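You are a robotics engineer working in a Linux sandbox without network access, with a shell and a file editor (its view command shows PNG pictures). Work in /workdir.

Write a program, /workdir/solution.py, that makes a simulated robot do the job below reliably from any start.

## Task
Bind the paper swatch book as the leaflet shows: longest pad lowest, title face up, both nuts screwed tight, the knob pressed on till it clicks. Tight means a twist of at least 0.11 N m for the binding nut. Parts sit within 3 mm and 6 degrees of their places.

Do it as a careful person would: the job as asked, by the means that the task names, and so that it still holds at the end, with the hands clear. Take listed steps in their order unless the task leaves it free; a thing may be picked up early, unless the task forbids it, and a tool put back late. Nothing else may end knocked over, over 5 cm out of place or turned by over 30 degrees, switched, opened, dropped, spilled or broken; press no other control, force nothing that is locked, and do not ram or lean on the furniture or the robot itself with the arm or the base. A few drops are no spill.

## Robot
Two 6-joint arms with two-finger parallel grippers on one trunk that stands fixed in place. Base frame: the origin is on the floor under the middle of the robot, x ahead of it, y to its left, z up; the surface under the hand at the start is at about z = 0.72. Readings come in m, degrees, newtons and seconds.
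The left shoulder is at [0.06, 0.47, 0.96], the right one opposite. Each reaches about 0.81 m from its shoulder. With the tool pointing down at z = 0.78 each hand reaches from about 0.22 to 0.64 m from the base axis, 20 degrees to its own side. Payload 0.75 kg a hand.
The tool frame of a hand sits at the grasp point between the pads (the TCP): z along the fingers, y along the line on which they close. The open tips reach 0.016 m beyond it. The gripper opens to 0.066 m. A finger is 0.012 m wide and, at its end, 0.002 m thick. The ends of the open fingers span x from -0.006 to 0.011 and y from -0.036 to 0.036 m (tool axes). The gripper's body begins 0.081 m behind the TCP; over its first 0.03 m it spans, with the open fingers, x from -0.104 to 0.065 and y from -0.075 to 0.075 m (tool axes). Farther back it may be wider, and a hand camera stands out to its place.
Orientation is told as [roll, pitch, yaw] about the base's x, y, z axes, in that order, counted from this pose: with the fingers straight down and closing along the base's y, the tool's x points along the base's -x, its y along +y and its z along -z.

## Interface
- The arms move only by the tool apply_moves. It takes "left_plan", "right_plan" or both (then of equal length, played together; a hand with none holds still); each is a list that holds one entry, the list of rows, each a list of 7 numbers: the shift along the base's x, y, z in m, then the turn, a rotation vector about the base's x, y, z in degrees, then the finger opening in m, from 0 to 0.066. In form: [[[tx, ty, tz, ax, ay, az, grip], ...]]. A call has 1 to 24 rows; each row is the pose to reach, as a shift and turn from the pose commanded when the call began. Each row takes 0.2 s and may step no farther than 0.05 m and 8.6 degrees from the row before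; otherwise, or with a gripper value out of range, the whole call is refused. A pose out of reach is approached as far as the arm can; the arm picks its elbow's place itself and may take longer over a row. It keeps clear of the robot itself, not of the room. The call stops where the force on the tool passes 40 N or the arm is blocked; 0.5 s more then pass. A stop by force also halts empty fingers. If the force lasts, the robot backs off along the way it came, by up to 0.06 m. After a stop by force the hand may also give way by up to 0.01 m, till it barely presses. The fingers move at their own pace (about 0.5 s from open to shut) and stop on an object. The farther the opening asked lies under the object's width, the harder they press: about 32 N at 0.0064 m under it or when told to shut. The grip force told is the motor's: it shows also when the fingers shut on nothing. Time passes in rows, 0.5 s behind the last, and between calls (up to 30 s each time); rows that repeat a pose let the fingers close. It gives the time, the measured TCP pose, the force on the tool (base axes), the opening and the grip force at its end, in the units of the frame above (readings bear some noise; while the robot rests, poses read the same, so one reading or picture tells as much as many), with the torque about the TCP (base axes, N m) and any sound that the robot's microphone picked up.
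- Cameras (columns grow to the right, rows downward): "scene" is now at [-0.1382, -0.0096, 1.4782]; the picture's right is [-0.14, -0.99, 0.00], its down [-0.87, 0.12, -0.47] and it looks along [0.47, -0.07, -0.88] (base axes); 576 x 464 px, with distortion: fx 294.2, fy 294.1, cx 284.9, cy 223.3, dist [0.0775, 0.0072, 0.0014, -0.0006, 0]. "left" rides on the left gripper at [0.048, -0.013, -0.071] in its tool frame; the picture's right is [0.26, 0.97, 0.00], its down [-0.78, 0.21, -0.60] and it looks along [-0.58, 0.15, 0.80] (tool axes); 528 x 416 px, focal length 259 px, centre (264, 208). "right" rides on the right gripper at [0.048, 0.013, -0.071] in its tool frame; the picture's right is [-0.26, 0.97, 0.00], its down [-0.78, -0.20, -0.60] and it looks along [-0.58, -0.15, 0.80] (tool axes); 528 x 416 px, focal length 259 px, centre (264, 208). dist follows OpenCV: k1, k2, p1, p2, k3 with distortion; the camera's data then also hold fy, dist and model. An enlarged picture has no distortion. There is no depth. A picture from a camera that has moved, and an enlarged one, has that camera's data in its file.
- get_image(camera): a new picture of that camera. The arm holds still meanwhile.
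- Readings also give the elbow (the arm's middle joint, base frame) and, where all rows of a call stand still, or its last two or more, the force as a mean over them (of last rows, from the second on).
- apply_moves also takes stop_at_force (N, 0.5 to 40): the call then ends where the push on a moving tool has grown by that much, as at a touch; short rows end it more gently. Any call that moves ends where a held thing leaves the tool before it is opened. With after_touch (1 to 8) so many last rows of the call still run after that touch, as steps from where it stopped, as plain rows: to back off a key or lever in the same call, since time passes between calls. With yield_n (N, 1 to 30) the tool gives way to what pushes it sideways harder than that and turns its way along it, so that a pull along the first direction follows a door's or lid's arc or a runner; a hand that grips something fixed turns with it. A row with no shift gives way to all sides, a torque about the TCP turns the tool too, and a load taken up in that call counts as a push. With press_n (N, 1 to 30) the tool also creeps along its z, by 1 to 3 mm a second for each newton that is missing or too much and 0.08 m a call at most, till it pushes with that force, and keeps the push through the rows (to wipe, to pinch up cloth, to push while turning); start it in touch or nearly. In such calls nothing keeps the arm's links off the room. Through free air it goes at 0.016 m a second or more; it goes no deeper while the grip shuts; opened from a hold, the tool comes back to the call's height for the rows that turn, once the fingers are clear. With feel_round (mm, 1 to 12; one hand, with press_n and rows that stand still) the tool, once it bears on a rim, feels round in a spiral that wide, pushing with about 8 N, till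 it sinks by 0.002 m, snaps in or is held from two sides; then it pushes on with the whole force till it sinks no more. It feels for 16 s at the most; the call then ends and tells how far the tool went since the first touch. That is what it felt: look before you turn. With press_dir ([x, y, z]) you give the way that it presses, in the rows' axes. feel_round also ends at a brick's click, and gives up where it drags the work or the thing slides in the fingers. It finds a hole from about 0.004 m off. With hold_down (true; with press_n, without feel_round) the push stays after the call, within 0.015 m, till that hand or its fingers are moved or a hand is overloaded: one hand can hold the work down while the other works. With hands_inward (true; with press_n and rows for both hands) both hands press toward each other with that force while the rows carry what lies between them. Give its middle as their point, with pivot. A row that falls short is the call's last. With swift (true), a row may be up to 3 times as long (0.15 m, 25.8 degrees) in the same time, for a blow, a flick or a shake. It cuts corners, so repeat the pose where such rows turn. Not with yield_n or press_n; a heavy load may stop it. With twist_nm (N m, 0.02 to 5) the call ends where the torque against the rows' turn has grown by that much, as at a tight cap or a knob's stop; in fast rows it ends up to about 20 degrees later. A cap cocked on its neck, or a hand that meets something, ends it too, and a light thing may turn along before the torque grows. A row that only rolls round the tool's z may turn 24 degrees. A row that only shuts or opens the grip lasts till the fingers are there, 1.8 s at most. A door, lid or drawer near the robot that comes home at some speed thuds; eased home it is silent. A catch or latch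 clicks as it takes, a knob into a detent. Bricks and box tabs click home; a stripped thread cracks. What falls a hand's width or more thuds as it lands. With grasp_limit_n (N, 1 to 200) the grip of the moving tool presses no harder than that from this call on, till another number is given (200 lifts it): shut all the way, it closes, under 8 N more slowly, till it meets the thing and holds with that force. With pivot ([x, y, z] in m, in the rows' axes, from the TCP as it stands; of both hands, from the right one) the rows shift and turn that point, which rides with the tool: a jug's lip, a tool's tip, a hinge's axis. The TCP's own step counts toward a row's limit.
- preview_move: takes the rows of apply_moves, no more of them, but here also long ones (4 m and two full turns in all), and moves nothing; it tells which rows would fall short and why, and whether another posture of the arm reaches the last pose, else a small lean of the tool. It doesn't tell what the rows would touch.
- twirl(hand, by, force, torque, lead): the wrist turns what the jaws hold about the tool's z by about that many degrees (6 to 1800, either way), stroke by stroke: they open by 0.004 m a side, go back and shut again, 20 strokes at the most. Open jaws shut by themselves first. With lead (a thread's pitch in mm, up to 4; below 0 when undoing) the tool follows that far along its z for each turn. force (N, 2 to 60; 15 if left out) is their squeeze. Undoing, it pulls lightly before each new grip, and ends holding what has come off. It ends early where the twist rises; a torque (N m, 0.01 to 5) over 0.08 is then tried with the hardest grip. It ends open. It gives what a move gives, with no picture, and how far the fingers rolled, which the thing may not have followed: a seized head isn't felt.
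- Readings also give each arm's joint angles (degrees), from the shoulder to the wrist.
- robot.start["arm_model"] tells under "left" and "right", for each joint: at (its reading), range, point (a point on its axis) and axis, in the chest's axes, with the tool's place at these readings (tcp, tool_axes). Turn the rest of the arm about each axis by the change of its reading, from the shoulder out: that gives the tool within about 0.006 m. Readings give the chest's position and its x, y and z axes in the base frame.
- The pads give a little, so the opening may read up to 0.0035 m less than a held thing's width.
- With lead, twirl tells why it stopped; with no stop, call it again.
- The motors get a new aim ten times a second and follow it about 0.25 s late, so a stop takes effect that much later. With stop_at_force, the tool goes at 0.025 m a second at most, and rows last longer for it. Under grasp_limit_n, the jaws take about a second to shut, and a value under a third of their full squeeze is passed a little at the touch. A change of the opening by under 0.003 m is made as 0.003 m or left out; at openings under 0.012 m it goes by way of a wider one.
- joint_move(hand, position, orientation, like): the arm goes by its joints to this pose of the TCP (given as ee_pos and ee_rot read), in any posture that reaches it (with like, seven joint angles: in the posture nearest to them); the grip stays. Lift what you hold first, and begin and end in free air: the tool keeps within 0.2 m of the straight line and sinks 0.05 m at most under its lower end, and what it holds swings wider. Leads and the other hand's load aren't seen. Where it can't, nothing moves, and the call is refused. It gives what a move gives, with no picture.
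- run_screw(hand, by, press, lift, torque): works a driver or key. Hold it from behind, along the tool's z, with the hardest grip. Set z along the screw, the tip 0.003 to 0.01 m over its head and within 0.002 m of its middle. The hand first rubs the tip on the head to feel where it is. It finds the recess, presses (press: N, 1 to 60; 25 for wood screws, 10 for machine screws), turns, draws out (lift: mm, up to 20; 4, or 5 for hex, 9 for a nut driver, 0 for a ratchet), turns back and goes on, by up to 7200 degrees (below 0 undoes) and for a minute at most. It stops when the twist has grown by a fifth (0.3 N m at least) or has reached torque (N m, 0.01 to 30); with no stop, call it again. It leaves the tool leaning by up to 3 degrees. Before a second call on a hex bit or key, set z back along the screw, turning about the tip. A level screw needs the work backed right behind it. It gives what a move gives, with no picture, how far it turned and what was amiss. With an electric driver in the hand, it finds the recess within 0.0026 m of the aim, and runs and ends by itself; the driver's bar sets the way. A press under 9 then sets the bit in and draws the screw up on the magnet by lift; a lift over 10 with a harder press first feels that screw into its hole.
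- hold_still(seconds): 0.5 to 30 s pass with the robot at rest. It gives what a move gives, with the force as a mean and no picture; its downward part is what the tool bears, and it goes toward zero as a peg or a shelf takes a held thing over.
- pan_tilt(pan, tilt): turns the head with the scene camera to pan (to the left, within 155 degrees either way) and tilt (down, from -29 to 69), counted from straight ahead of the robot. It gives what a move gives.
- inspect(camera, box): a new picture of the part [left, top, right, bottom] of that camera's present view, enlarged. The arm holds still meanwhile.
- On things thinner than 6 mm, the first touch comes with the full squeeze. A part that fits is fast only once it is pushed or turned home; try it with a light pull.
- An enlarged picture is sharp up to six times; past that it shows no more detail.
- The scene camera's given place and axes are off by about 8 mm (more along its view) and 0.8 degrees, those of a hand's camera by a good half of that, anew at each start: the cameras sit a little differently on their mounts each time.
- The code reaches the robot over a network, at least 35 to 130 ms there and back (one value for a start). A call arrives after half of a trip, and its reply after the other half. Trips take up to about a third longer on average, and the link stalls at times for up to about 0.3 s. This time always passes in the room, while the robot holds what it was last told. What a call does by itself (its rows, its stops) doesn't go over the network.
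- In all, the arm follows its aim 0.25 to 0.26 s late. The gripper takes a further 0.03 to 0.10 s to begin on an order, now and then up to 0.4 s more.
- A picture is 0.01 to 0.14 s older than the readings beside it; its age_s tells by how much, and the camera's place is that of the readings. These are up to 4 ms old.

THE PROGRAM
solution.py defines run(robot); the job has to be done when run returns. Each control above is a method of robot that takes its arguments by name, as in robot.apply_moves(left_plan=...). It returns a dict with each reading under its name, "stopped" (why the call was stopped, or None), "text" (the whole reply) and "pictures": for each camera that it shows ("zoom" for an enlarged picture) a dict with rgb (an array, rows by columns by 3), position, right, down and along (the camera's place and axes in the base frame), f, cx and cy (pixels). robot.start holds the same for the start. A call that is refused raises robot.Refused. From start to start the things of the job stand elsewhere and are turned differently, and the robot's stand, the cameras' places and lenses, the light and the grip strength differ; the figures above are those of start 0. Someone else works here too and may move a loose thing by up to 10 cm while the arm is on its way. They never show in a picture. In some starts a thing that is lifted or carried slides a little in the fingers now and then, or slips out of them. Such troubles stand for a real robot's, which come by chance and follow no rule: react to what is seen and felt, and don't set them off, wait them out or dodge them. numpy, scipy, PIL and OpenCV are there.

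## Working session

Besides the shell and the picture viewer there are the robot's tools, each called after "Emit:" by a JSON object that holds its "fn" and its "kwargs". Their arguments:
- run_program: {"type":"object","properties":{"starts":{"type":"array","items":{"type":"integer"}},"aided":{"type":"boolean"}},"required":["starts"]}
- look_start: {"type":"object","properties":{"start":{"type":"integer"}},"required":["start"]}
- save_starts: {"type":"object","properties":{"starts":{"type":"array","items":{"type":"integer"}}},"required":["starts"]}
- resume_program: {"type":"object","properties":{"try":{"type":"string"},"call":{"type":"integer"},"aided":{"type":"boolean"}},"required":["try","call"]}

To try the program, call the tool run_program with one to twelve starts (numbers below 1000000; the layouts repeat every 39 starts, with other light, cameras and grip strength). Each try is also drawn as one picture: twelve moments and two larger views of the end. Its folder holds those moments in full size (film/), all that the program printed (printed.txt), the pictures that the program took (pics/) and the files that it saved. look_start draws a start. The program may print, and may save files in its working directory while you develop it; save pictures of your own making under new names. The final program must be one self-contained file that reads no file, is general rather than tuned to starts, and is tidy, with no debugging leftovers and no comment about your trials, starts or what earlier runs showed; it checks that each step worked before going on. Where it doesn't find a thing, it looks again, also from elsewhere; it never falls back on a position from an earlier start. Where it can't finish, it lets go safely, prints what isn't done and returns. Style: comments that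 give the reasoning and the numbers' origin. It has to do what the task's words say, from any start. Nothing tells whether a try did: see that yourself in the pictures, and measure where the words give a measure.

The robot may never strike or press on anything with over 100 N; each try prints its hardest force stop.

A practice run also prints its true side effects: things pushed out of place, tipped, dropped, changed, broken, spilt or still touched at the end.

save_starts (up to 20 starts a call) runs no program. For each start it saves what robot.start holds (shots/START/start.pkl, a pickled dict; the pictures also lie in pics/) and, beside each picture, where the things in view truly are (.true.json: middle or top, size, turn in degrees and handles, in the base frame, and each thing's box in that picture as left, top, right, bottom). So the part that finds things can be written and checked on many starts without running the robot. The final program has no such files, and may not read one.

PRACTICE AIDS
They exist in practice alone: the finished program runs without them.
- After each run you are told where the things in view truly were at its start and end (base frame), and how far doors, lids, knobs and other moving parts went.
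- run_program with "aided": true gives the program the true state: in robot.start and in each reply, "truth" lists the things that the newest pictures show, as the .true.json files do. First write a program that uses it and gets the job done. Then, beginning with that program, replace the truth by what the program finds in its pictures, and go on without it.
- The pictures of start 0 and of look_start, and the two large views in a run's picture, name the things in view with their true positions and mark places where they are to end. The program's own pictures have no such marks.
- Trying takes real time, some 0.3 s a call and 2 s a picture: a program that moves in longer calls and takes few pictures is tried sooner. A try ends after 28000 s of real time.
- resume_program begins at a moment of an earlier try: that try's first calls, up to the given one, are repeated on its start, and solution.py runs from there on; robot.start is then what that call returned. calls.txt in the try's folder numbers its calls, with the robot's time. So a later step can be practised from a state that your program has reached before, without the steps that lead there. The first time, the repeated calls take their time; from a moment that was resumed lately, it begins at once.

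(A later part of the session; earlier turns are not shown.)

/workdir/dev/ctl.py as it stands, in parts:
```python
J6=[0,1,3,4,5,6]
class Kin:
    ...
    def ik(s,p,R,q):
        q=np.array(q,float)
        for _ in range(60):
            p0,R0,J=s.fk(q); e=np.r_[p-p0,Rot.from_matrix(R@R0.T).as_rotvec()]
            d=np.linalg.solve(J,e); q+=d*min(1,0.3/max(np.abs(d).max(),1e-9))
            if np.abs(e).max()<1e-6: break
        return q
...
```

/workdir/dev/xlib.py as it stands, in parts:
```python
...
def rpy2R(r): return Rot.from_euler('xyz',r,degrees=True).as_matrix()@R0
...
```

```bash
cd /workdir/dev; cat > a8.py <<'E'
from xlib import *; exec(open('ctl.py').read())
np.set_printoptions(precision=2,suppress=True,linewidth=250,sign='+',floatmode='fixed')
L=pickle.load(open('../runs/010_start9/log.pkl','rb')); K=Kin(L[0]['reply']['arm_model']['right'])
E=[e for e in L if e.get('tag') in('like','none','likeL') and 'sg' in e]; sg=np.array([e['sg'] for e in E])
for dp,da in[(1e-6,1e-6),(1e-3,1e-6),(1e-6,.5),(1e-6,1),(1e-3,1),(1e-3,.5)]:
    lag=np.degrees([K.ik(np.round(np.array(e['k']['position'])/dp)*dp,rpy2R(np.round(np.array(e['k']['orientation'])/da)*da),e['qc'])-e['q1'] for e in E])
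    r=np.array([lag[:,j]-np.where(sg[:,j]>0,lag[sg[:,j]>0,j].mean(),lag[sg[:,j]<0,j].mean()) for j in range(6)]).T
    print(dp,da,r.std(0),(np.radians(r)@E[0]['J'][:3].T*1000).std(0),(r@E[0]['J'][3:].T).std(0))
    if da==1e-6==dp: print(np.corrcoef(r.T)); W=r@E[0]['J'][3:].T; print('autocorr',[np.corrcoef(W[1:,k],W[:-1,k])[0,1].round(2) for k in range(3)]); print(W[:12].T)
# IK(pose) against the joint readings
d=np.array([np.degrees(e['q1'])-np.array(e['reply']['right_joint angles'])[J6] for e in E]); print(d.mean(0),d.std(0))
lag=np.array([np.degrees(e['qc'])-np.array(e['reply']['right_joint angles'])[J6] for e in E])
r=np.array([lag[:,j]-np.where(sg[:,j]>0,lag[sg[:,j]>0,j].mean(),lag[sg[:,j]<0,j].mean()) for j in range(6)]).T; print(r.std(0))
E
python3 a8.py
```

```text
1e-06 1e-06 [+0.11 +0.09 +0.17 +0.15 +0.20 +0.18] [+0.70 +0.75 +0.47] [+0.14 +0.11 +0.15]
[[+1.00 +0.23 -0.15 -0.35 +0.24 +0.32]
 [+0.23 +1.00 -0.83 +0.00 +0.75 -0.13]
 [-0.15 -0.83 +1.00 -0.22 -0.86 +0.26]
 [-0.35 +0.00 -0.22 +1.00 +0.09 -0.70]
 [+0.24 +0.75 -0.86 +0.09 +1.00 -0.13]
 [+0.32 -0.13 +0.26 -0.70 -0.13 +1.00]]
autocorr [np.float64(0.09), np.float64(-0.06), np.float64(-0.2)]
[[+0.41 +0.06 +0.16 -0.12 +0.18 +0.03 -0.19 +0.04 -0.05 +0.03 -0.14 -0.15]
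 [-0.09 -0.12 +0.01 +0.06 -0.12 +0.17 -0.09 -0.21 -0.03 -0.04 +0.08 -0.11]
 [-0.14 +0.10 +0.26 +0.19 -0.13 -0.16 +0.04 -0.10 +0.04 -0.14 +0.27 -0.14]]
0.001 1e-06 [+0.11 +0.10 +0.20 +0.15 +0.21 +0.18] [+0.74 +0.77 +0.55] [+0.14 +0.11 +0.15]
1e-06 0.5 [+0.12 +0.12 +0.23 +0.25 +0.28 +0.31] [+0.72 +0.78 +0.52] [+0.19 +0.17 +0.21]
1e-06 1 [+0.15 +0.21 +0.43 +0.40 +0.56 +0.52] [+0.75 +0.85 +0.48] [+0.31 +0.33 +0.32]
0.001 1 [+0.15 +0.22 +0.43 +0.40 +0.55 +0.52] [+0.80 +0.87 +0.62] [+0.32 +0.33 +0.32]
0.001 0.5 [+0.12 +0.12 +0.25 +0.25 +0.29 +0.31] [+0.76 +0.79 +0.62] [+0.19 +0.17 +0.21]
[-0.00 +0.01 -0.03 +0.01 +0.03 -0.00] [+0.04 +0.04 +0.06 +0.05 +0.06 +0.06]
[+0.11 +0.09 +0.18 +0.15 +0.20 +0.18]
```

```bash
cd /workdir; ls; ls dev runs; cat dev/xlib.py dev/ctl.py
```

```text
dev
m1.png
mont.py
pics
runs
shots
solution.py
start0
truthtab.py
tt.txt
v.png
v1.png
v2.png
dev:
a2.py
a3.py
a4.py
a5.py
a6.py
a7.py
a8.py
ctl.py
e1.py
e2.py
e3.py
e4.py
e5.py
g1.py
g2.pkl
g2.py
g3.py
kin.py
sheet.py
vis.py
xlib.py

runs:
002_start1
004_start0
005_start0
006_start0
007_start1
007_start10
007_start20
007_start9
008_start9
009_start9
010_start9
import numpy as np, pickle, cv2
from scipy.spatial.transform import Rotation as Rot
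R0=np.diag([-1.,1,-1])
def rpy2R(r): return Rot.from_euler('xyz',r,degrees=True).as_matrix()@R0
def R2rpy(R): return Rot.from_matrix(R@R0).as_euler('xyz',degrees=True)
class X:
    def __init__(s,robot):
        s.r=robot; s.log=[]; s.last=robot.start; s.cmd={}; s.grip={'left':0.066,'right':0.066}; s.n=0
        s.log.append(dict(fn='start',reply={k:v for k,v in robot.start.items() if k!='pictures'}))
        for h in s.grip: s.cmd[h]=(np.array(robot.start[h+'_ee_pos']),rpy2R(robot.start[h+'_ee_rot']))
    def call(s,fn,tag=None,**k):
        r=getattr(s.r,fn)(**k); s.n+=1
        if 'left_ee_pos' in r: s.last=r
        s.log.append(dict(fn=fn,n=s.n,tag=tag,k=k,reply=r,cmd=dict(s.cmd)))
        return r
    def jm(s,h,p,rpy,like=None,tag=None):
        s.cmd[h]=(np.array(p,float),rpy2R(rpy))
        k=dict(like=like) if like is not None else {}
        return s.call('joint_move',tag,hand=h,position=list(map(float,p)),orientation=list(map(float,rpy)),**k)
    def go(s,h,p=None,R=None,grip=None,step=0.03,astep=8,hold=0,tag=None,**k):
        p0,Rc=s.cmd[h]
        p=p0 if p is None else np.array(p,float); R=Rc if R is None else (rpy2R(R) if np.ndim(R)==1 else R)
        if grip is not None: s.grip[h]=grip
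        rv=Rot.from_matrix(R@Rc.T).as_rotvec(degrees=True)
        n=int(max(1,np.ceil(np.linalg.norm(p-p0)/step),np.ceil(np.linalg.norm(rv)/astep)))
        rows=[[*((p-p0)*(i+1)/n),*(rv*(i+1)/n),s.grip[h]] for i in range(n)]
        rows+=[rows[-1]]*hold
        s.cmd[h]=(p,R)
        return s.call('apply_moves',tag,**{h+'_plan':[np.array(rows).tolist()]},**k)
    def pic(s,h,tag=None): return s.call('get_image',tag,camera=h)['pictures'][h]
    def zoom(s,h,c,z,tag=None):
        w,hh=528/z/2,416/z/2
        x=min(max(c[0],w),528-w); y=min(max(c[1],hh),416-hh)
        return s.call('inspect',tag,camera=h,box=[int(x-w),int(y-hh),int(x+w),int(y+hh)])['pictures']['zoom']
    def save(s): pickle.dump(s.log,open('log.pkl','wb'))
def proj(p,X):
    d=np.asarray(X)-p['position']; z=d@p['along']
    return np.stack([p['cx']+p['f']*(d@p['right'])/z,p['cy']+p['f']*(d@p['down'])/z],-1)
J6=[0,1,3,4,5,6]
class Kin:
    def __init__(s,m,chest=(0,0,0.96)):
        s.q0=np.radians(np.array(m['at'])[J6]); s.P=np.array(m['point'])[J6]+chest
        s.A=np.array(m['axis'],float)[J6]; s.A/=np.linalg.norm(s.A,axis=1)[:,None]
        s.t=np.array(m['tcp'])+chest; u,_,v=np.linalg.svd(np.array(m['tool_axes']).T); s.R=u@v
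    def fk(s,q):
        R=np.eye(3); t=np.zeros(3); ax=[];pt=[]
        for a,p,d in zip(s.A,s.P,q-s.q0):
            ax.append(R@a); pt.append(R@p+t)
            Ri=cv2.Rodrigues(a*d)[0]
            t=t+R@(p-Ri@p); R=R@Ri
        p=R@s.t+t; R=R@s.R; ax=np.array(ax); pt=np.array(pt)
        return p,R,np.vstack([np.cross(ax,p-pt).T,ax.T])
    def ik(s,p,R,q):
        q=np.array(q,float)
        for _ in range(60):
            p0,R0,J=s.fk(q); e=np.r_[p-p0,Rot.from_matrix(R@R0.T).as_rotvec()]
            d=np.linalg.solve(J,e); q+=d*min(1,0.3/max(np.abs(d).max(),1e-9))
            if np.abs(e).max()<1e-6: break
        return q
def lean(yaw,th,flip=True):
    return Rot.from_euler('ZYZ',[yaw,-th,180 if flip else 0],degrees=True).as_matrix()@R0
class C:
    def __init__(s,x,h):
        s.x=x;s.h=h;s.K=Kin(x.r.start['arm_model'][h])
        s.lo=np.radians([-.5,-2.05,-1.15,-.2,-.2,-.5]); s.hi=np.radians([.45,-.4,-.1,.2,.2,.45]); s.qc=None
    def q(s):
        r=s.x.last; return s.K.ik(np.array(r[s.h+'_ee_pos']),rpy2R(r[s.h+'_ee_rot']),np.radians(np.array(r[s.h+'_joint angles'])[J6]))
    def send(s,Q,tag,hold=0):
        p0,Rc=s.x.cmd[s.h]; rows=[]
        for qc in Q:
            p,R,_=s.K.fk(qc); rows.append([*(p-p0),*Rot.from_matrix(R@Rc.T).as_rotvec(degrees=True),s.x.grip[s.h]])
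        s.x.cmd[s.h]=(p,R); s.qc=qc
        return s.x.call('apply_moves',tag,**{s.h+'_plan':[np.array(rows+rows[-1:]*hold).tolist()]})
    def settle(s,p,R,n=4,hold=0,tag='settle',rows=1):
        out=[]
        for i in range(n):
            q=s.q(); qs=s.K.ik(p,R,q); e=qs-q
            qc0=s.K.ik(*s.x.cmd[s.h],q)
            mv=np.abs(e)>np.radians([.03,.03,.04,.08,.06,.15])
            qc=np.where(mv,qs+np.where(e>0,s.hi,s.lo),qc0)
            k=max(rows,int(np.ceil(np.linalg.norm(s.K.fk(qc)[0]-s.K.fk(qc0)[0])/0.015)),int(np.ceil(np.degrees(np.abs(qc-qc0).max())/4)))
            r=s.send([qc0+(qc-qc0)*(j+1)/k for j in range(k)],tag,hold)
            q1=s.q(); moved=mv&((q1-q)*np.sign(e)>np.radians(.04)); lag=qc-q1
            stuck=mv&~moved
            for j in range(6):
                E=s.hi if e[j]>0 else s.lo
                if moved[j]: E[j]+=0.5*(lag[j]-E[j])
                elif stuck[j]: E[j]+=np.sign(e[j])*np.radians(.05)
            s.x.log[-1].update(q0=q,q1=q1,qs=qs,qc=qc,mv=mv,it=i)
            out.append(np.linalg.norm(np.array(r[s.h+'_ee_pos'])-p)*1000)
        return out
```

```bash
cd /workdir; cat dev/vis.py dev/g2.py dev/sheet.py; cat solution.py | tail -80
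```

```text
import numpy as np, cv2
from scipy.spatial.transform import Rotation as Rot
from scipy.optimize import least_squares
from scipy.ndimage import gaussian_filter1d
def camR(p):
    u,_,v=np.linalg.svd(np.array([p['right'],p['down'],p['along']]).T); return u@v
def prj(p,R,t,X):
    d=(X-t)@R
    return np.stack([p['cx']+p['f']*d[...,0]/d[...,2],p['cy']+p['f']*d[...,1]/d[...,2]],-1)
def seg(a,b,n):
    a,b=np.array(a,float),np.array(b,float); s=np.linspace(0.06,0.94,n)[:,None]
    return a+(b-a)*s,np.tile((b-a)/np.linalg.norm(b-a),(n,1))
def circ(c,r,n,a0=0,a1=2*np.pi):
    a=a0+(np.arange(n)+.5)/n*(a1-a0)
    return np.array(c)+r*np.stack([np.cos(a),np.sin(a),0*a],1),np.stack([-np.sin(a),np.cos(a),0*a],1)
def rect(c,hx,hy,z,step=0.004):
    q=[(c[0]+a*hx,c[1]+b*hy,z) for a,b in[(1,-1),(1,1),(-1,1),(-1,-1)]]
    return cat([seg(q[i],q[(i+1)%4],12 if i%2==0 else 25) for i in range(4)])
def cat(L): return np.vstack([l[0] for l in L]),np.vstack([l[1] for l in L])
def feat(p):
    if 'F' not in p: p['F']=cv2.GaussianBlur(np.sqrt(p['rgb'].astype(np.float32)+4),(0,0),0.7)
    return p['F']
def search(p,uv,n,reach):
    t=np.arange(-reach-2,reach+2.01,0.5); tg=np.stack([-n[:,1],n[:,0]],1)
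    pr=0
    for k in(-1.5,0,1.5):
        Q=(uv[:,None]+k*tg[:,None]+t[None,:,None]*n[:,None]-0.5).astype(np.float32)
        pr=pr+cv2.remap(feat(p),Q[...,0],Q[...,1],cv2.INTER_LINEAR,borderMode=cv2.BORDER_REPLICATE)/3
    g=np.linalg.norm(gaussian_filter1d(pr,1.2,axis=1,order=1),axis=2)*2
    pk=np.zeros_like(g); pk[:,1:-1]=g[:,1:-1]*((g[:,1:-1]>=g[:,:-2])&(g[:,1:-1]>g[:,2:]))
    i=np.clip(np.argmax(pk*np.exp(-.5*(t/reach)**2*2),1),1,len(t)-2); a=np.arange(len(uv))
    d=t[i]+0.5*0.5*(g[a,i-1]-g[a,i+1])/np.minimum(g[a,i-1]-2*g[a,i]+g[a,i+1],-1e-6)
    ok=(pk[a,i]>0.15)&(uv>3).all(1)&(uv<[525,413]).all(1)
    return d,ok
def draw(p,uv,ok=None,s=2):
    im=cv2.resize(p['rgb'],None,fx=s,fy=s,interpolation=cv2.INTER_CUBIC)
    for i,q in enumerate(uv):
        if np.all(np.abs(q)<2000): cv2.circle(im,(int((q[0]*s-.5)*16),int((q[1]*s-.5)*16)),20,(0,255,0) if ok is None or ok[i] else (255,0,255),-1,cv2.LINE_AA,4)
    return im
def save(name,ims,cols=2):
    h,w=ims[0].shape[:2]; W=np.zeros((h*((len(ims)+cols-1)//cols),w*min(cols,len(ims)),3),np.uint8)
    for i,m in enumerate(ims): W[h*(i//cols):h*(i//cols)+m.shape[0],w*(i%cols):w*(i%cols)+m.shape[1]]=m
    cv2.imwrite(name,W[...,::-1])
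from vis import *; import pickle
np.set_printoptions(precision=2,suppress=True,linewidth=200)
PADS=[(142,-49,222),(134,-53,-134),(126,-57,-310),(118,-61,310),(110,-65,134),(102,-69,-222),(94,113,310),(86,117,134),(78,121,-222)]
G0=dict(Lo=97,Wo=37,zj=6,Li=86.5,Wi=26.5,e=11,s=15.5,rh=3.4)
def model(g,o,cam):
    """clean top edges (side face turned away) and bottom edges (side face seen)"""
    g={k:v/1000 for k,v in g.items()}; E=[]
    def add(PT,ztop,zbot,sign=1):
        Pp,T=PT; Pp=Pp.copy(); n=sign*np.stack([T[:,1],-T[:,0],0*T[:,0]],1)
        Pp[:,2]=ztop; E.append((Pp,T,n,np.full(len(T),ztop-zbot)))
    for l,x,y in PADS:
        c=o+[x/1000,y/1000,0]
        add(rect(c,l/2000,.026,0),o[2]+.014,o[2]+.010)
        for sg in(-1,1): add(circ(c+[l/2000-g['e'],sg*g['s'],0],g['rh'],16),o[2]+.014,o[2]+.010,-1)
    add(rect(o,g['Lo'],g['Wo'],0),o[2]+g['zj'],o[2])
    add(rect(o,g['Li'],g['Wi'],0),o[2]+g['zj'],o[2]+g['zj'],-1)
    Pp,T,n,th=[np.concatenate([e[i] for e in E]) for i in range(4)]
    facing=((cam-Pp)*n).sum(1)
    return Pp,T,facing,th
def fingermask(p,full):
    g=full['rgb'].max(2); m=cv2.morphologyEx((g<55).astype(np.uint8),cv2.MORPH_OPEN,np.ones((7,7)))
    m[:130]=0
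    m=cv2.dilate(m,np.ones((13,13)))
    return m
def pose(x,p): return Rot.from_rotvec(x[:3]).as_matrix()@camR(p),p['position']+x[3:]
def match(g,o,x,pics,reach):
    out=[]; R,t=pose(x,pics[0]); Pp,T,fc,th=model(g,o,t); m=fingermask(pics[0],pics[0])
    u0=prj(pics[0],R,t,Pp); ui=np.clip(u0,0,[527,415]).astype(int)
    vis=((Pp-t)@R[:,2]>0.02)&(m[ui[:,1],ui[:,0]]==0)&((fc<0)|(th==0))
    for p in pics:
        uv=prj(p,R,t,Pp); i=np.where(vis&(uv>3).all(1)&(uv<[525,413]).all(1))[0]
        if not len(i): continue
        uv=uv[i]; d=prj(p,R,t,Pp[i]+1e-4*T[i])-uv; d/=np.linalg.norm(d,axis=1)[:,None]; n=np.stack([d[:,1],-d[:,0]],1)
        dd,ok=search(p,uv,n,reach*(p['f']/259)**.7)
        out.append((p,i[ok],(uv+dd[:,None]*n)[ok],n[ok]))
    return out
def resid(Pp,x,M):
    R,t=pose(x,M[0][0])
    return np.concatenate([((prj(p,R,t,Pp[i])-q)*n).sum(1)/(p['f']/259)**.5 for p,i,q,n in M])
def fitpose(g,o,x,pics,reaches=(14,9,6,4,2.5,1.5,1.5)):
    Pp=model(g,o,o)[0]
    for r in reaches:
        M=match(g,o,x,pics,r)
        x=least_squares(lambda x:np.r_[resid(Pp,x,M),x[:3]/0.05,x[3:]/.02],x,loss='cauchy',f_scale=max(.3,r/4)).x
    return x,M
if __name__=='__main__':
    L=pickle.load(open('../runs/005_start0/log.pkl','rb')); o=np.array([.39,-.125,.729])
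    P={}
    for e in L:
        if e['fn'] in('get_image','inspect'): P.setdefault(e['tag'],[]).append(list(e['reply']['pictures'].values())[0])
    S=[P['top0'],P['top90'],P['top180'],P['180low']+P['posts'],P['pin'],P['blue'],P['side'],P['side2'],P['nut'][:1]]
    g=dict(G0); xs=[]
    for s in S:
        best=None
        for rx in(-.03,0,.03):
          for ry in(-.03,0,.03):
            x,M=fitpose(g,o,np.r_[rx,ry,0,0,0,0.004],s); r=resid(model(g,o,o)[0],x,M); sc=(np.abs(r)<.7).sum()
            if best is None or sc>best[0]: best=(sc,x)
        xs.append(best[1]); print(best[0],np.degrees(best[1][:3]),best[1][3:]*1000)
    for r in(2.5,2,1.5,1,1):
        Ms=[match(g,o,x,s,r) for x,s in zip(xs,S)]
        def f(v):
            Pp=model(dict(zip(g,v[:len(g)])),o,o)[0]
            return np.concatenate([resid(Pp,x,M) for x,M in zip(v[len(g):].reshape(-1,6),Ms)])
        v=least_squares(f,np.r_[list(g.values()),np.ravel(xs)],loss='cauchy',f_scale=.4,x_scale='jac').x
        g=dict(zip(g,v[:len(g)])); xs=v[len(g):].reshape(-1,6); print({k:round(float(v),2) for k,v in g.items()},np.median(np.abs(f(v))))
    ims=[]
    for x,M in zip(xs,Ms):
        print(np.degrees(x[:3]),x[3:]*1000)
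        for p,i,q,n in M: ims.append(draw(p,prj(p,*pose(x,p),model(g,o,o)[0][i]),s=1))
    save('../v.png',ims[:12],4); pickle.dump((g,xs),open('g2.pkl','wb'))
import sys,glob,os
from PIL import Image,ImageDraw
def sheet(files,out,cols=3,scale=1.0):
    w,h=int(528*scale),int(416*scale)
    W=Image.new('RGB',(w*min(cols,len(files)),h*((len(files)+cols-1)//cols)))
    for i,f in enumerate(files):
        im=Image.open(f).convert('RGB').resize((w,h),Image.LANCZOS); ImageDraw.Draw(im).text((4,4),os.path.basename(f),fill='cyan')
        W.paste(im,(w*(i%cols),h*(i//cols)))
    W.save(out)
if __name__=='__main__':
    d=sys.argv[1]; lo,hi=int(sys.argv[2]),int(sys.argv[3]); cols=int(sys.argv[4]) if len(sys.argv)>4 else 3; sc=float(sys.argv[5]) if len(sys.argv)>5 else 1
    fs=sorted([f for f in glob.glob(d+'/pics/*.png') if lo<=int(os.path.basename(f).split('_')[0])<=hi],key=lambda f:int(os.path.basename(f).split('_')[0]))
    print(len(fs)); sheet(fs,'/workdir/v.png',cols,sc)
        rows+=[rows[-1]]*hold
        s.cmd[h]=(p,R)
        return s.call('apply_moves',tag,**{h+'_plan':[np.array(rows).tolist()]},**k)
    def pic(s,h,tag=None): return s.call('get_image',tag,camera=h)['pictures'][h]
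    def zoom(s,h,c,z,tag=None):
        w,hh=528/z/2,416/z/2
        x=min(max(c[0],w),528-w); y=min(max(c[1],hh),416-hh)
        return s.call('inspect',tag,camera=h,box=[int(x-w),int(y-hh),int(x+w),int(y+hh)])['pictures']['zoom']
    def save(s): pickle.dump(s.log,open('log.pkl','wb'))
def proj(p,X):
    d=np.asarray(X)-p['position']; z=d@p['along']
    return np.stack([p['cx']+p['f']*(d@p['right'])/z,p['cy']+p['f']*(d@p['down'])/z],-1)
J6=[0,1,3,4,5,6]
class Kin:
    def __init__(s,m,chest=(0,0,0.96)):
        s.q0=np.radians(np.array(m['at'])[J6]); s.P=np.array(m['point'])[J6]+chest
        s.A=np.array(m['axis'],float)[J6]; s.A/=np.linalg.norm(s.A,axis=1)[:,None]
        s.t=np.array(m['tcp'])+chest; u,_,v=np.linalg.svd(np.array(m['tool_axes']).T); s.R=u@v
    def fk(s,q):
        R=np.eye(3); t=np.zeros(3); ax=[];pt=[]
        for a,p,d in zip(s.A,s.P,q-s.q0):
            ax.append(R@a); pt.append(R@p+t)
            Ri=cv2.Rodrigues(a*d)[0]
            t=t+R@(p-Ri@p); R=R@Ri
        p=R@s.t+t; R=R@s.R; ax=np.array(ax); pt=np.array(pt)
        return p,R,np.vstack([np.cross(ax,p-pt).T,ax.T])
    def ik(s,p,R,q):
        q=np.array(q,float)
        for _ in range(60):
            p0,R0,J=s.fk(q); e=np.r_[p-p0,Rot.from_matrix(R@R0.T).as_rotvec()]
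            d=np.linalg.solve(J,e); q+=d*min(1,0.3/max(np.abs(d).max(),1e-9))
            if np.abs(e).max()<1e-6: break
        return q
def lean(yaw,th,flip=True):
    return Rot.from_euler('ZYZ',[yaw,-th,180 if flip else 0],degrees=True).as_matrix()@R0
class C:
    def __init__(s,x,h):
        s.x=x;s.h=h;s.K=Kin(x.r.start['arm_model'][h])
        s.lo=np.radians([-.5,-2.05,-1.15,-.2,-.2,-.5]); s.hi=np.radians([.45,-.4,-.1,.2,.2,.45]); s.qc=None
    def q(s):
        r=s.x.last; return s.K.ik(np.array(r[s.h+'_ee_pos']),rpy2R(r[s.h+'_ee_rot']),np.radians(np.array(r[s.h+'_joint angles'])[J6]))
    def send(s,Q,tag,hold=0):
        p0,Rc=s.x.cmd[s.h]; rows=[]
        for qc in Q:
            p,R,_=s.K.fk(qc); rows.append([*(p-p0),*Rot.from_matrix(R@Rc.T).as_rotvec(degrees=True),s.x.grip[s.h]])
        s.x.cmd[s.h]=(p,R); s.qc=qc
        return s.x.call('apply_moves',tag,**{s.h+'_plan':[np.array(rows+rows[-1:]*hold).tolist()]})
    def settle(s,p,R,n=4,hold=0,tag='settle',rows=1):
        out=[]
        for i in range(n):
            q=s.q(); qs=s.K.ik(p,R,q); e=qs-q
            qc0=s.K.ik(*s.x.cmd[s.h],q)
            mv=np.abs(e)>np.radians([.03,.03,.04,.08,.06,.15])
            qc=np.where(mv,qs+np.where(e>0,s.hi,s.lo),qc0)
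            k=max(rows,int(np.ceil(np.linalg.norm(s.K.fk(qc)[0]-s.K.fk(qc0)[0])/0.015)),int(np.ceil(np.degrees(np.abs(qc-qc0).max())/4)))
            r=s.send([qc0+(qc-qc0)*(j+1)/k for j in range(k)],tag,hold)
            q1=s.q(); moved=mv&((q1-q)*np.sign(e)>np.radians(.04)); lag=qc-q1
            stuck=mv&~moved
            for j in range(6):
                E=s.hi if e[j]>0 else s.lo
                if moved[j]: E[j]+=0.5*(lag[j]-E[j])
                elif stuck[j]: E[j]+=np.sign(e[j])*np.radians(.05)
            s.x.log[-1].update(q0=q,q1=q1,qs=qs,qc=qc,mv=mv,it=i)
            out.append(np.linalg.norm(np.array(r[s.h+'_ee_pos'])-p)*1000)
        return out
def run(robot):
    x=X(robot); rng=np.random.default_rng(1)
    try:
        h='right'; a=C(x,h)
        x.jm('left',[0.33,0.35,0.98],[0,0,0]); x.jm(h,[0.42,-0.2,0.9],[0,0,0]); x.go(h,R=[0,0,90])
        c=np.array([.45,-.1,.87]); x.go(h,c,lean(0,20)); q0=a.K.ik(c,lean(0,20),a.q()); e6=np.radians(np.eye(6)[5])
        for mode,lo,hi in [('like',.3,.9),('likeS',.1,.3),('likeL',1.5,3),('none',.3,.9),('likeH',.3,.9)]:
            for i in range(26):
                q=a.q(); sg=np.where(np.abs(q-q0)>np.radians(.8),np.sign(q0-q),rng.choice([-1,1],6)); qs=q+sg*np.radians(rng.uniform(lo,hi,6))
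                qc=qs+np.where(sg>0,a.hi,a.lo)
                p,R,_=a.K.fk(qc); x.jm(h,p,R2rpy(R),like=None if mode=='none' else np.insert(np.degrees(qc),2,0).tolist(),tag=None if mode=='likeH' else mode)
                if mode=='likeH': x.call('hold_still',mode,seconds=1)
                x.log[-1].update(qc=qc,q1=a.q(),q0=q,sg=sg,J=a.K.fk(q)[2])
        print(x.log[-2]['reply']['text'][-300:])
    finally: x.save()
```

```bash
cd /workdir; cat dev/e3.py dev/e4.py | head -80; cat dev/g3.py | head -60; ls runs/007_start1/pics | head -100 | tr '\n' ' '
```

```text
def run(robot):
    x=X(robot)
    try:
        T=robot.start['truth']; T=T['things'] if isinstance(T,dict) else T
        c=[t for t in T if t['name']=='front cover'][0]['centre']; bx,by=c[0]-.126,c[1]+.134; x.log[0]['book']=(bx,by)
        rng=np.random.default_rng(0)
        x.jm('left',[0.33,0.35,0.98],[0,0,0]); x.jm('right',[0.33,-0.35,0.98],[0,0,0])
        for h,sg in(('right',-1),('left',1)):
            a=C(x,h); sh=np.array([.06,.47*sg])
            for g in(.066,.04,.016,0,.066):
                x.go(h,grip=g,hold=2); x.pic(h,('fing',h)); x.zoom(h,(264,170),2.2,('fingz',h))
            x.go(h,R=[0,0,-90*sg]); x.go(h,R=[0,0,-170*sg])
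            if h=='right': poses=[(bx+.03,by-.25,.93,20,15),(bx+.03,by-.1,.93,40,20),(bx+.12,by-.2,.86,0,25),(bx,by-.13,.80,0,10),(bx+.05,by,.87,20,30),(bx+.05,by,.82,0,30)]
            else: poses=[(bx+.03,by+.28,.93,-10,15),(bx+.03,by+.15,.93,-40,25),(bx+.12,by+.3,.86,0,25),(bx-.01,by+.25,.80,0,10),(bx+.1,by+.25,.81,-30,35),(bx-.02,by+.222,.80,0,20)]
            for px,py,pz,yaw,th in poses:
                x.go(h,[px,py,pz],lean(yaw,th),hold=1); x.pic(h,('cal',h))
            p=np.array([px,py,pz]); R=lean(yaw,th); print(h,'first',np.round(a.settle(p,R),2))
            for i in range(12):
                d=rng.normal(size=3)*[1,1,1]*(0.001,0.004,0.008)[i%3]
                print(h,np.round(d*1000,1),np.round(a.settle(p+d,R,hold=i//6),2))
            print(np.round(np.degrees([a.lo,a.hi]),2))
            x.go(h,[px,py,.9],lean(yaw,th)); x.go(h,[0.33,0.35*sg,0.93],[0,0,-100*sg]); x.pic(h,('cal',h))
            x.go(h,[bx+.03,by+.25*sg,0.9],[0,0,0]); x.pic(h,('cal',h)); x.go(h,[0.33,0.35*sg,0.98],[0,0,0])
    finally: x.save()
def run(robot):
    x=X(robot)
    try:
        h='right'; a=C(x,h)
        x.jm('left',[0.33,0.35,0.98],[0,0,0]); x.jm(h,[0.42,-0.2,0.9],[0,0,0]); x.go(h,R=[0,0,90])
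        c=np.array([.45,-.1,.86]); x.go(h,c,lean(0,20)); q0=a.K.ik(c,lean(0,20),a.q())
        for j,(big,st) in enumerate([(2,.02),(3,.02),(2,.03),(2,.08),(2,.06),(2,.1)]):
            e=np.eye(6)[j]
            a.send([q0],'back',1)
            a.send([q0+e*np.radians(big)],('pre',j),1)
            for i in range(24): a.send([q0+e*np.radians(big+st*(i+1))],('j',j)); x.log[-1].update(qc=a.qc,q1=a.q())
            for i in range(3): a.send([a.qc],('j',j)); x.log[-1].update(qc=a.qc,q1=a.q())
    finally: x.save()
from g2 import *
g,_=pickle.load(open('g2.pkl','rb')); o=np.array([.39,-.125,.729])
L=pickle.load(open('../runs/006_start0/log.pkl','rb'))
x=np.r_[np.radians([-.35,-.55,-.24]),.0035,-.0012,.004]; out=[]
for e in L:
    if e['fn']!='get_image': continue
    p=e['reply']['pictures']['right']
    x,M=fitpose(g,o,x,[p],(5,3,2,1.5,1.5)); R,t=pose(x,p)
    # error at a tool-fixed point near the finger tips
    v=np.array([0,0,0.1]); tip=(t+R@v)-(p['position']+camR(p)@v)
    out.append((e['tag'],p['position'],x,tip))
    print(e['tag'],p['position']*1000,np.degrees(x[:3]),x[3:]*1000,'tip',tip*1000,len(M[0][1]))
000_left.json 000_left.png 000_right.json 000_right.png 000_scene.json 000_scene.png 004_right.json 004_right.png 005_zoom.json 005_zoom.png 008_right.json 008_right.png 009_zoom.json 009_zoom.png 011_right.json 011_right.png 012_zoom.json 012_zoom.png 014_right.json 014_right.png 015_zoom.json 015_zoom.png 017_right.json 017_right.png 018_zoom.json 018_zoom.png 023_right.json 023_right.png 026_right.json 026_right.png 028_right.json 028_right.png 030_right.json 030_right.png 033_right.json 033_right.png 035_right.json 035_right.png 100_right.json 100_right.png 102_right.json 102_right.png 106_left.json 106_left.png 107_zoom.json 107_zoom.png 109_left.json 109_left.png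 110_zoom.json 110_zoom.png 112_left.json 112_left.png 113_zoom.json 113_zoom.png 115_left.json 115_left.png 116_zoom.json 116_zoom.png 119_left.json 119_left.png 120_zoom.json 120_zoom.png 125_left.json 125_left.png 127_left.json 127_left.png 130_left.json 130_left.png 132_left.json 132_left.png 134_left.json 134_left.png 137_left.json 137_left.png 199_left.json 199_left.png 201_left.json 201_left.png 
```

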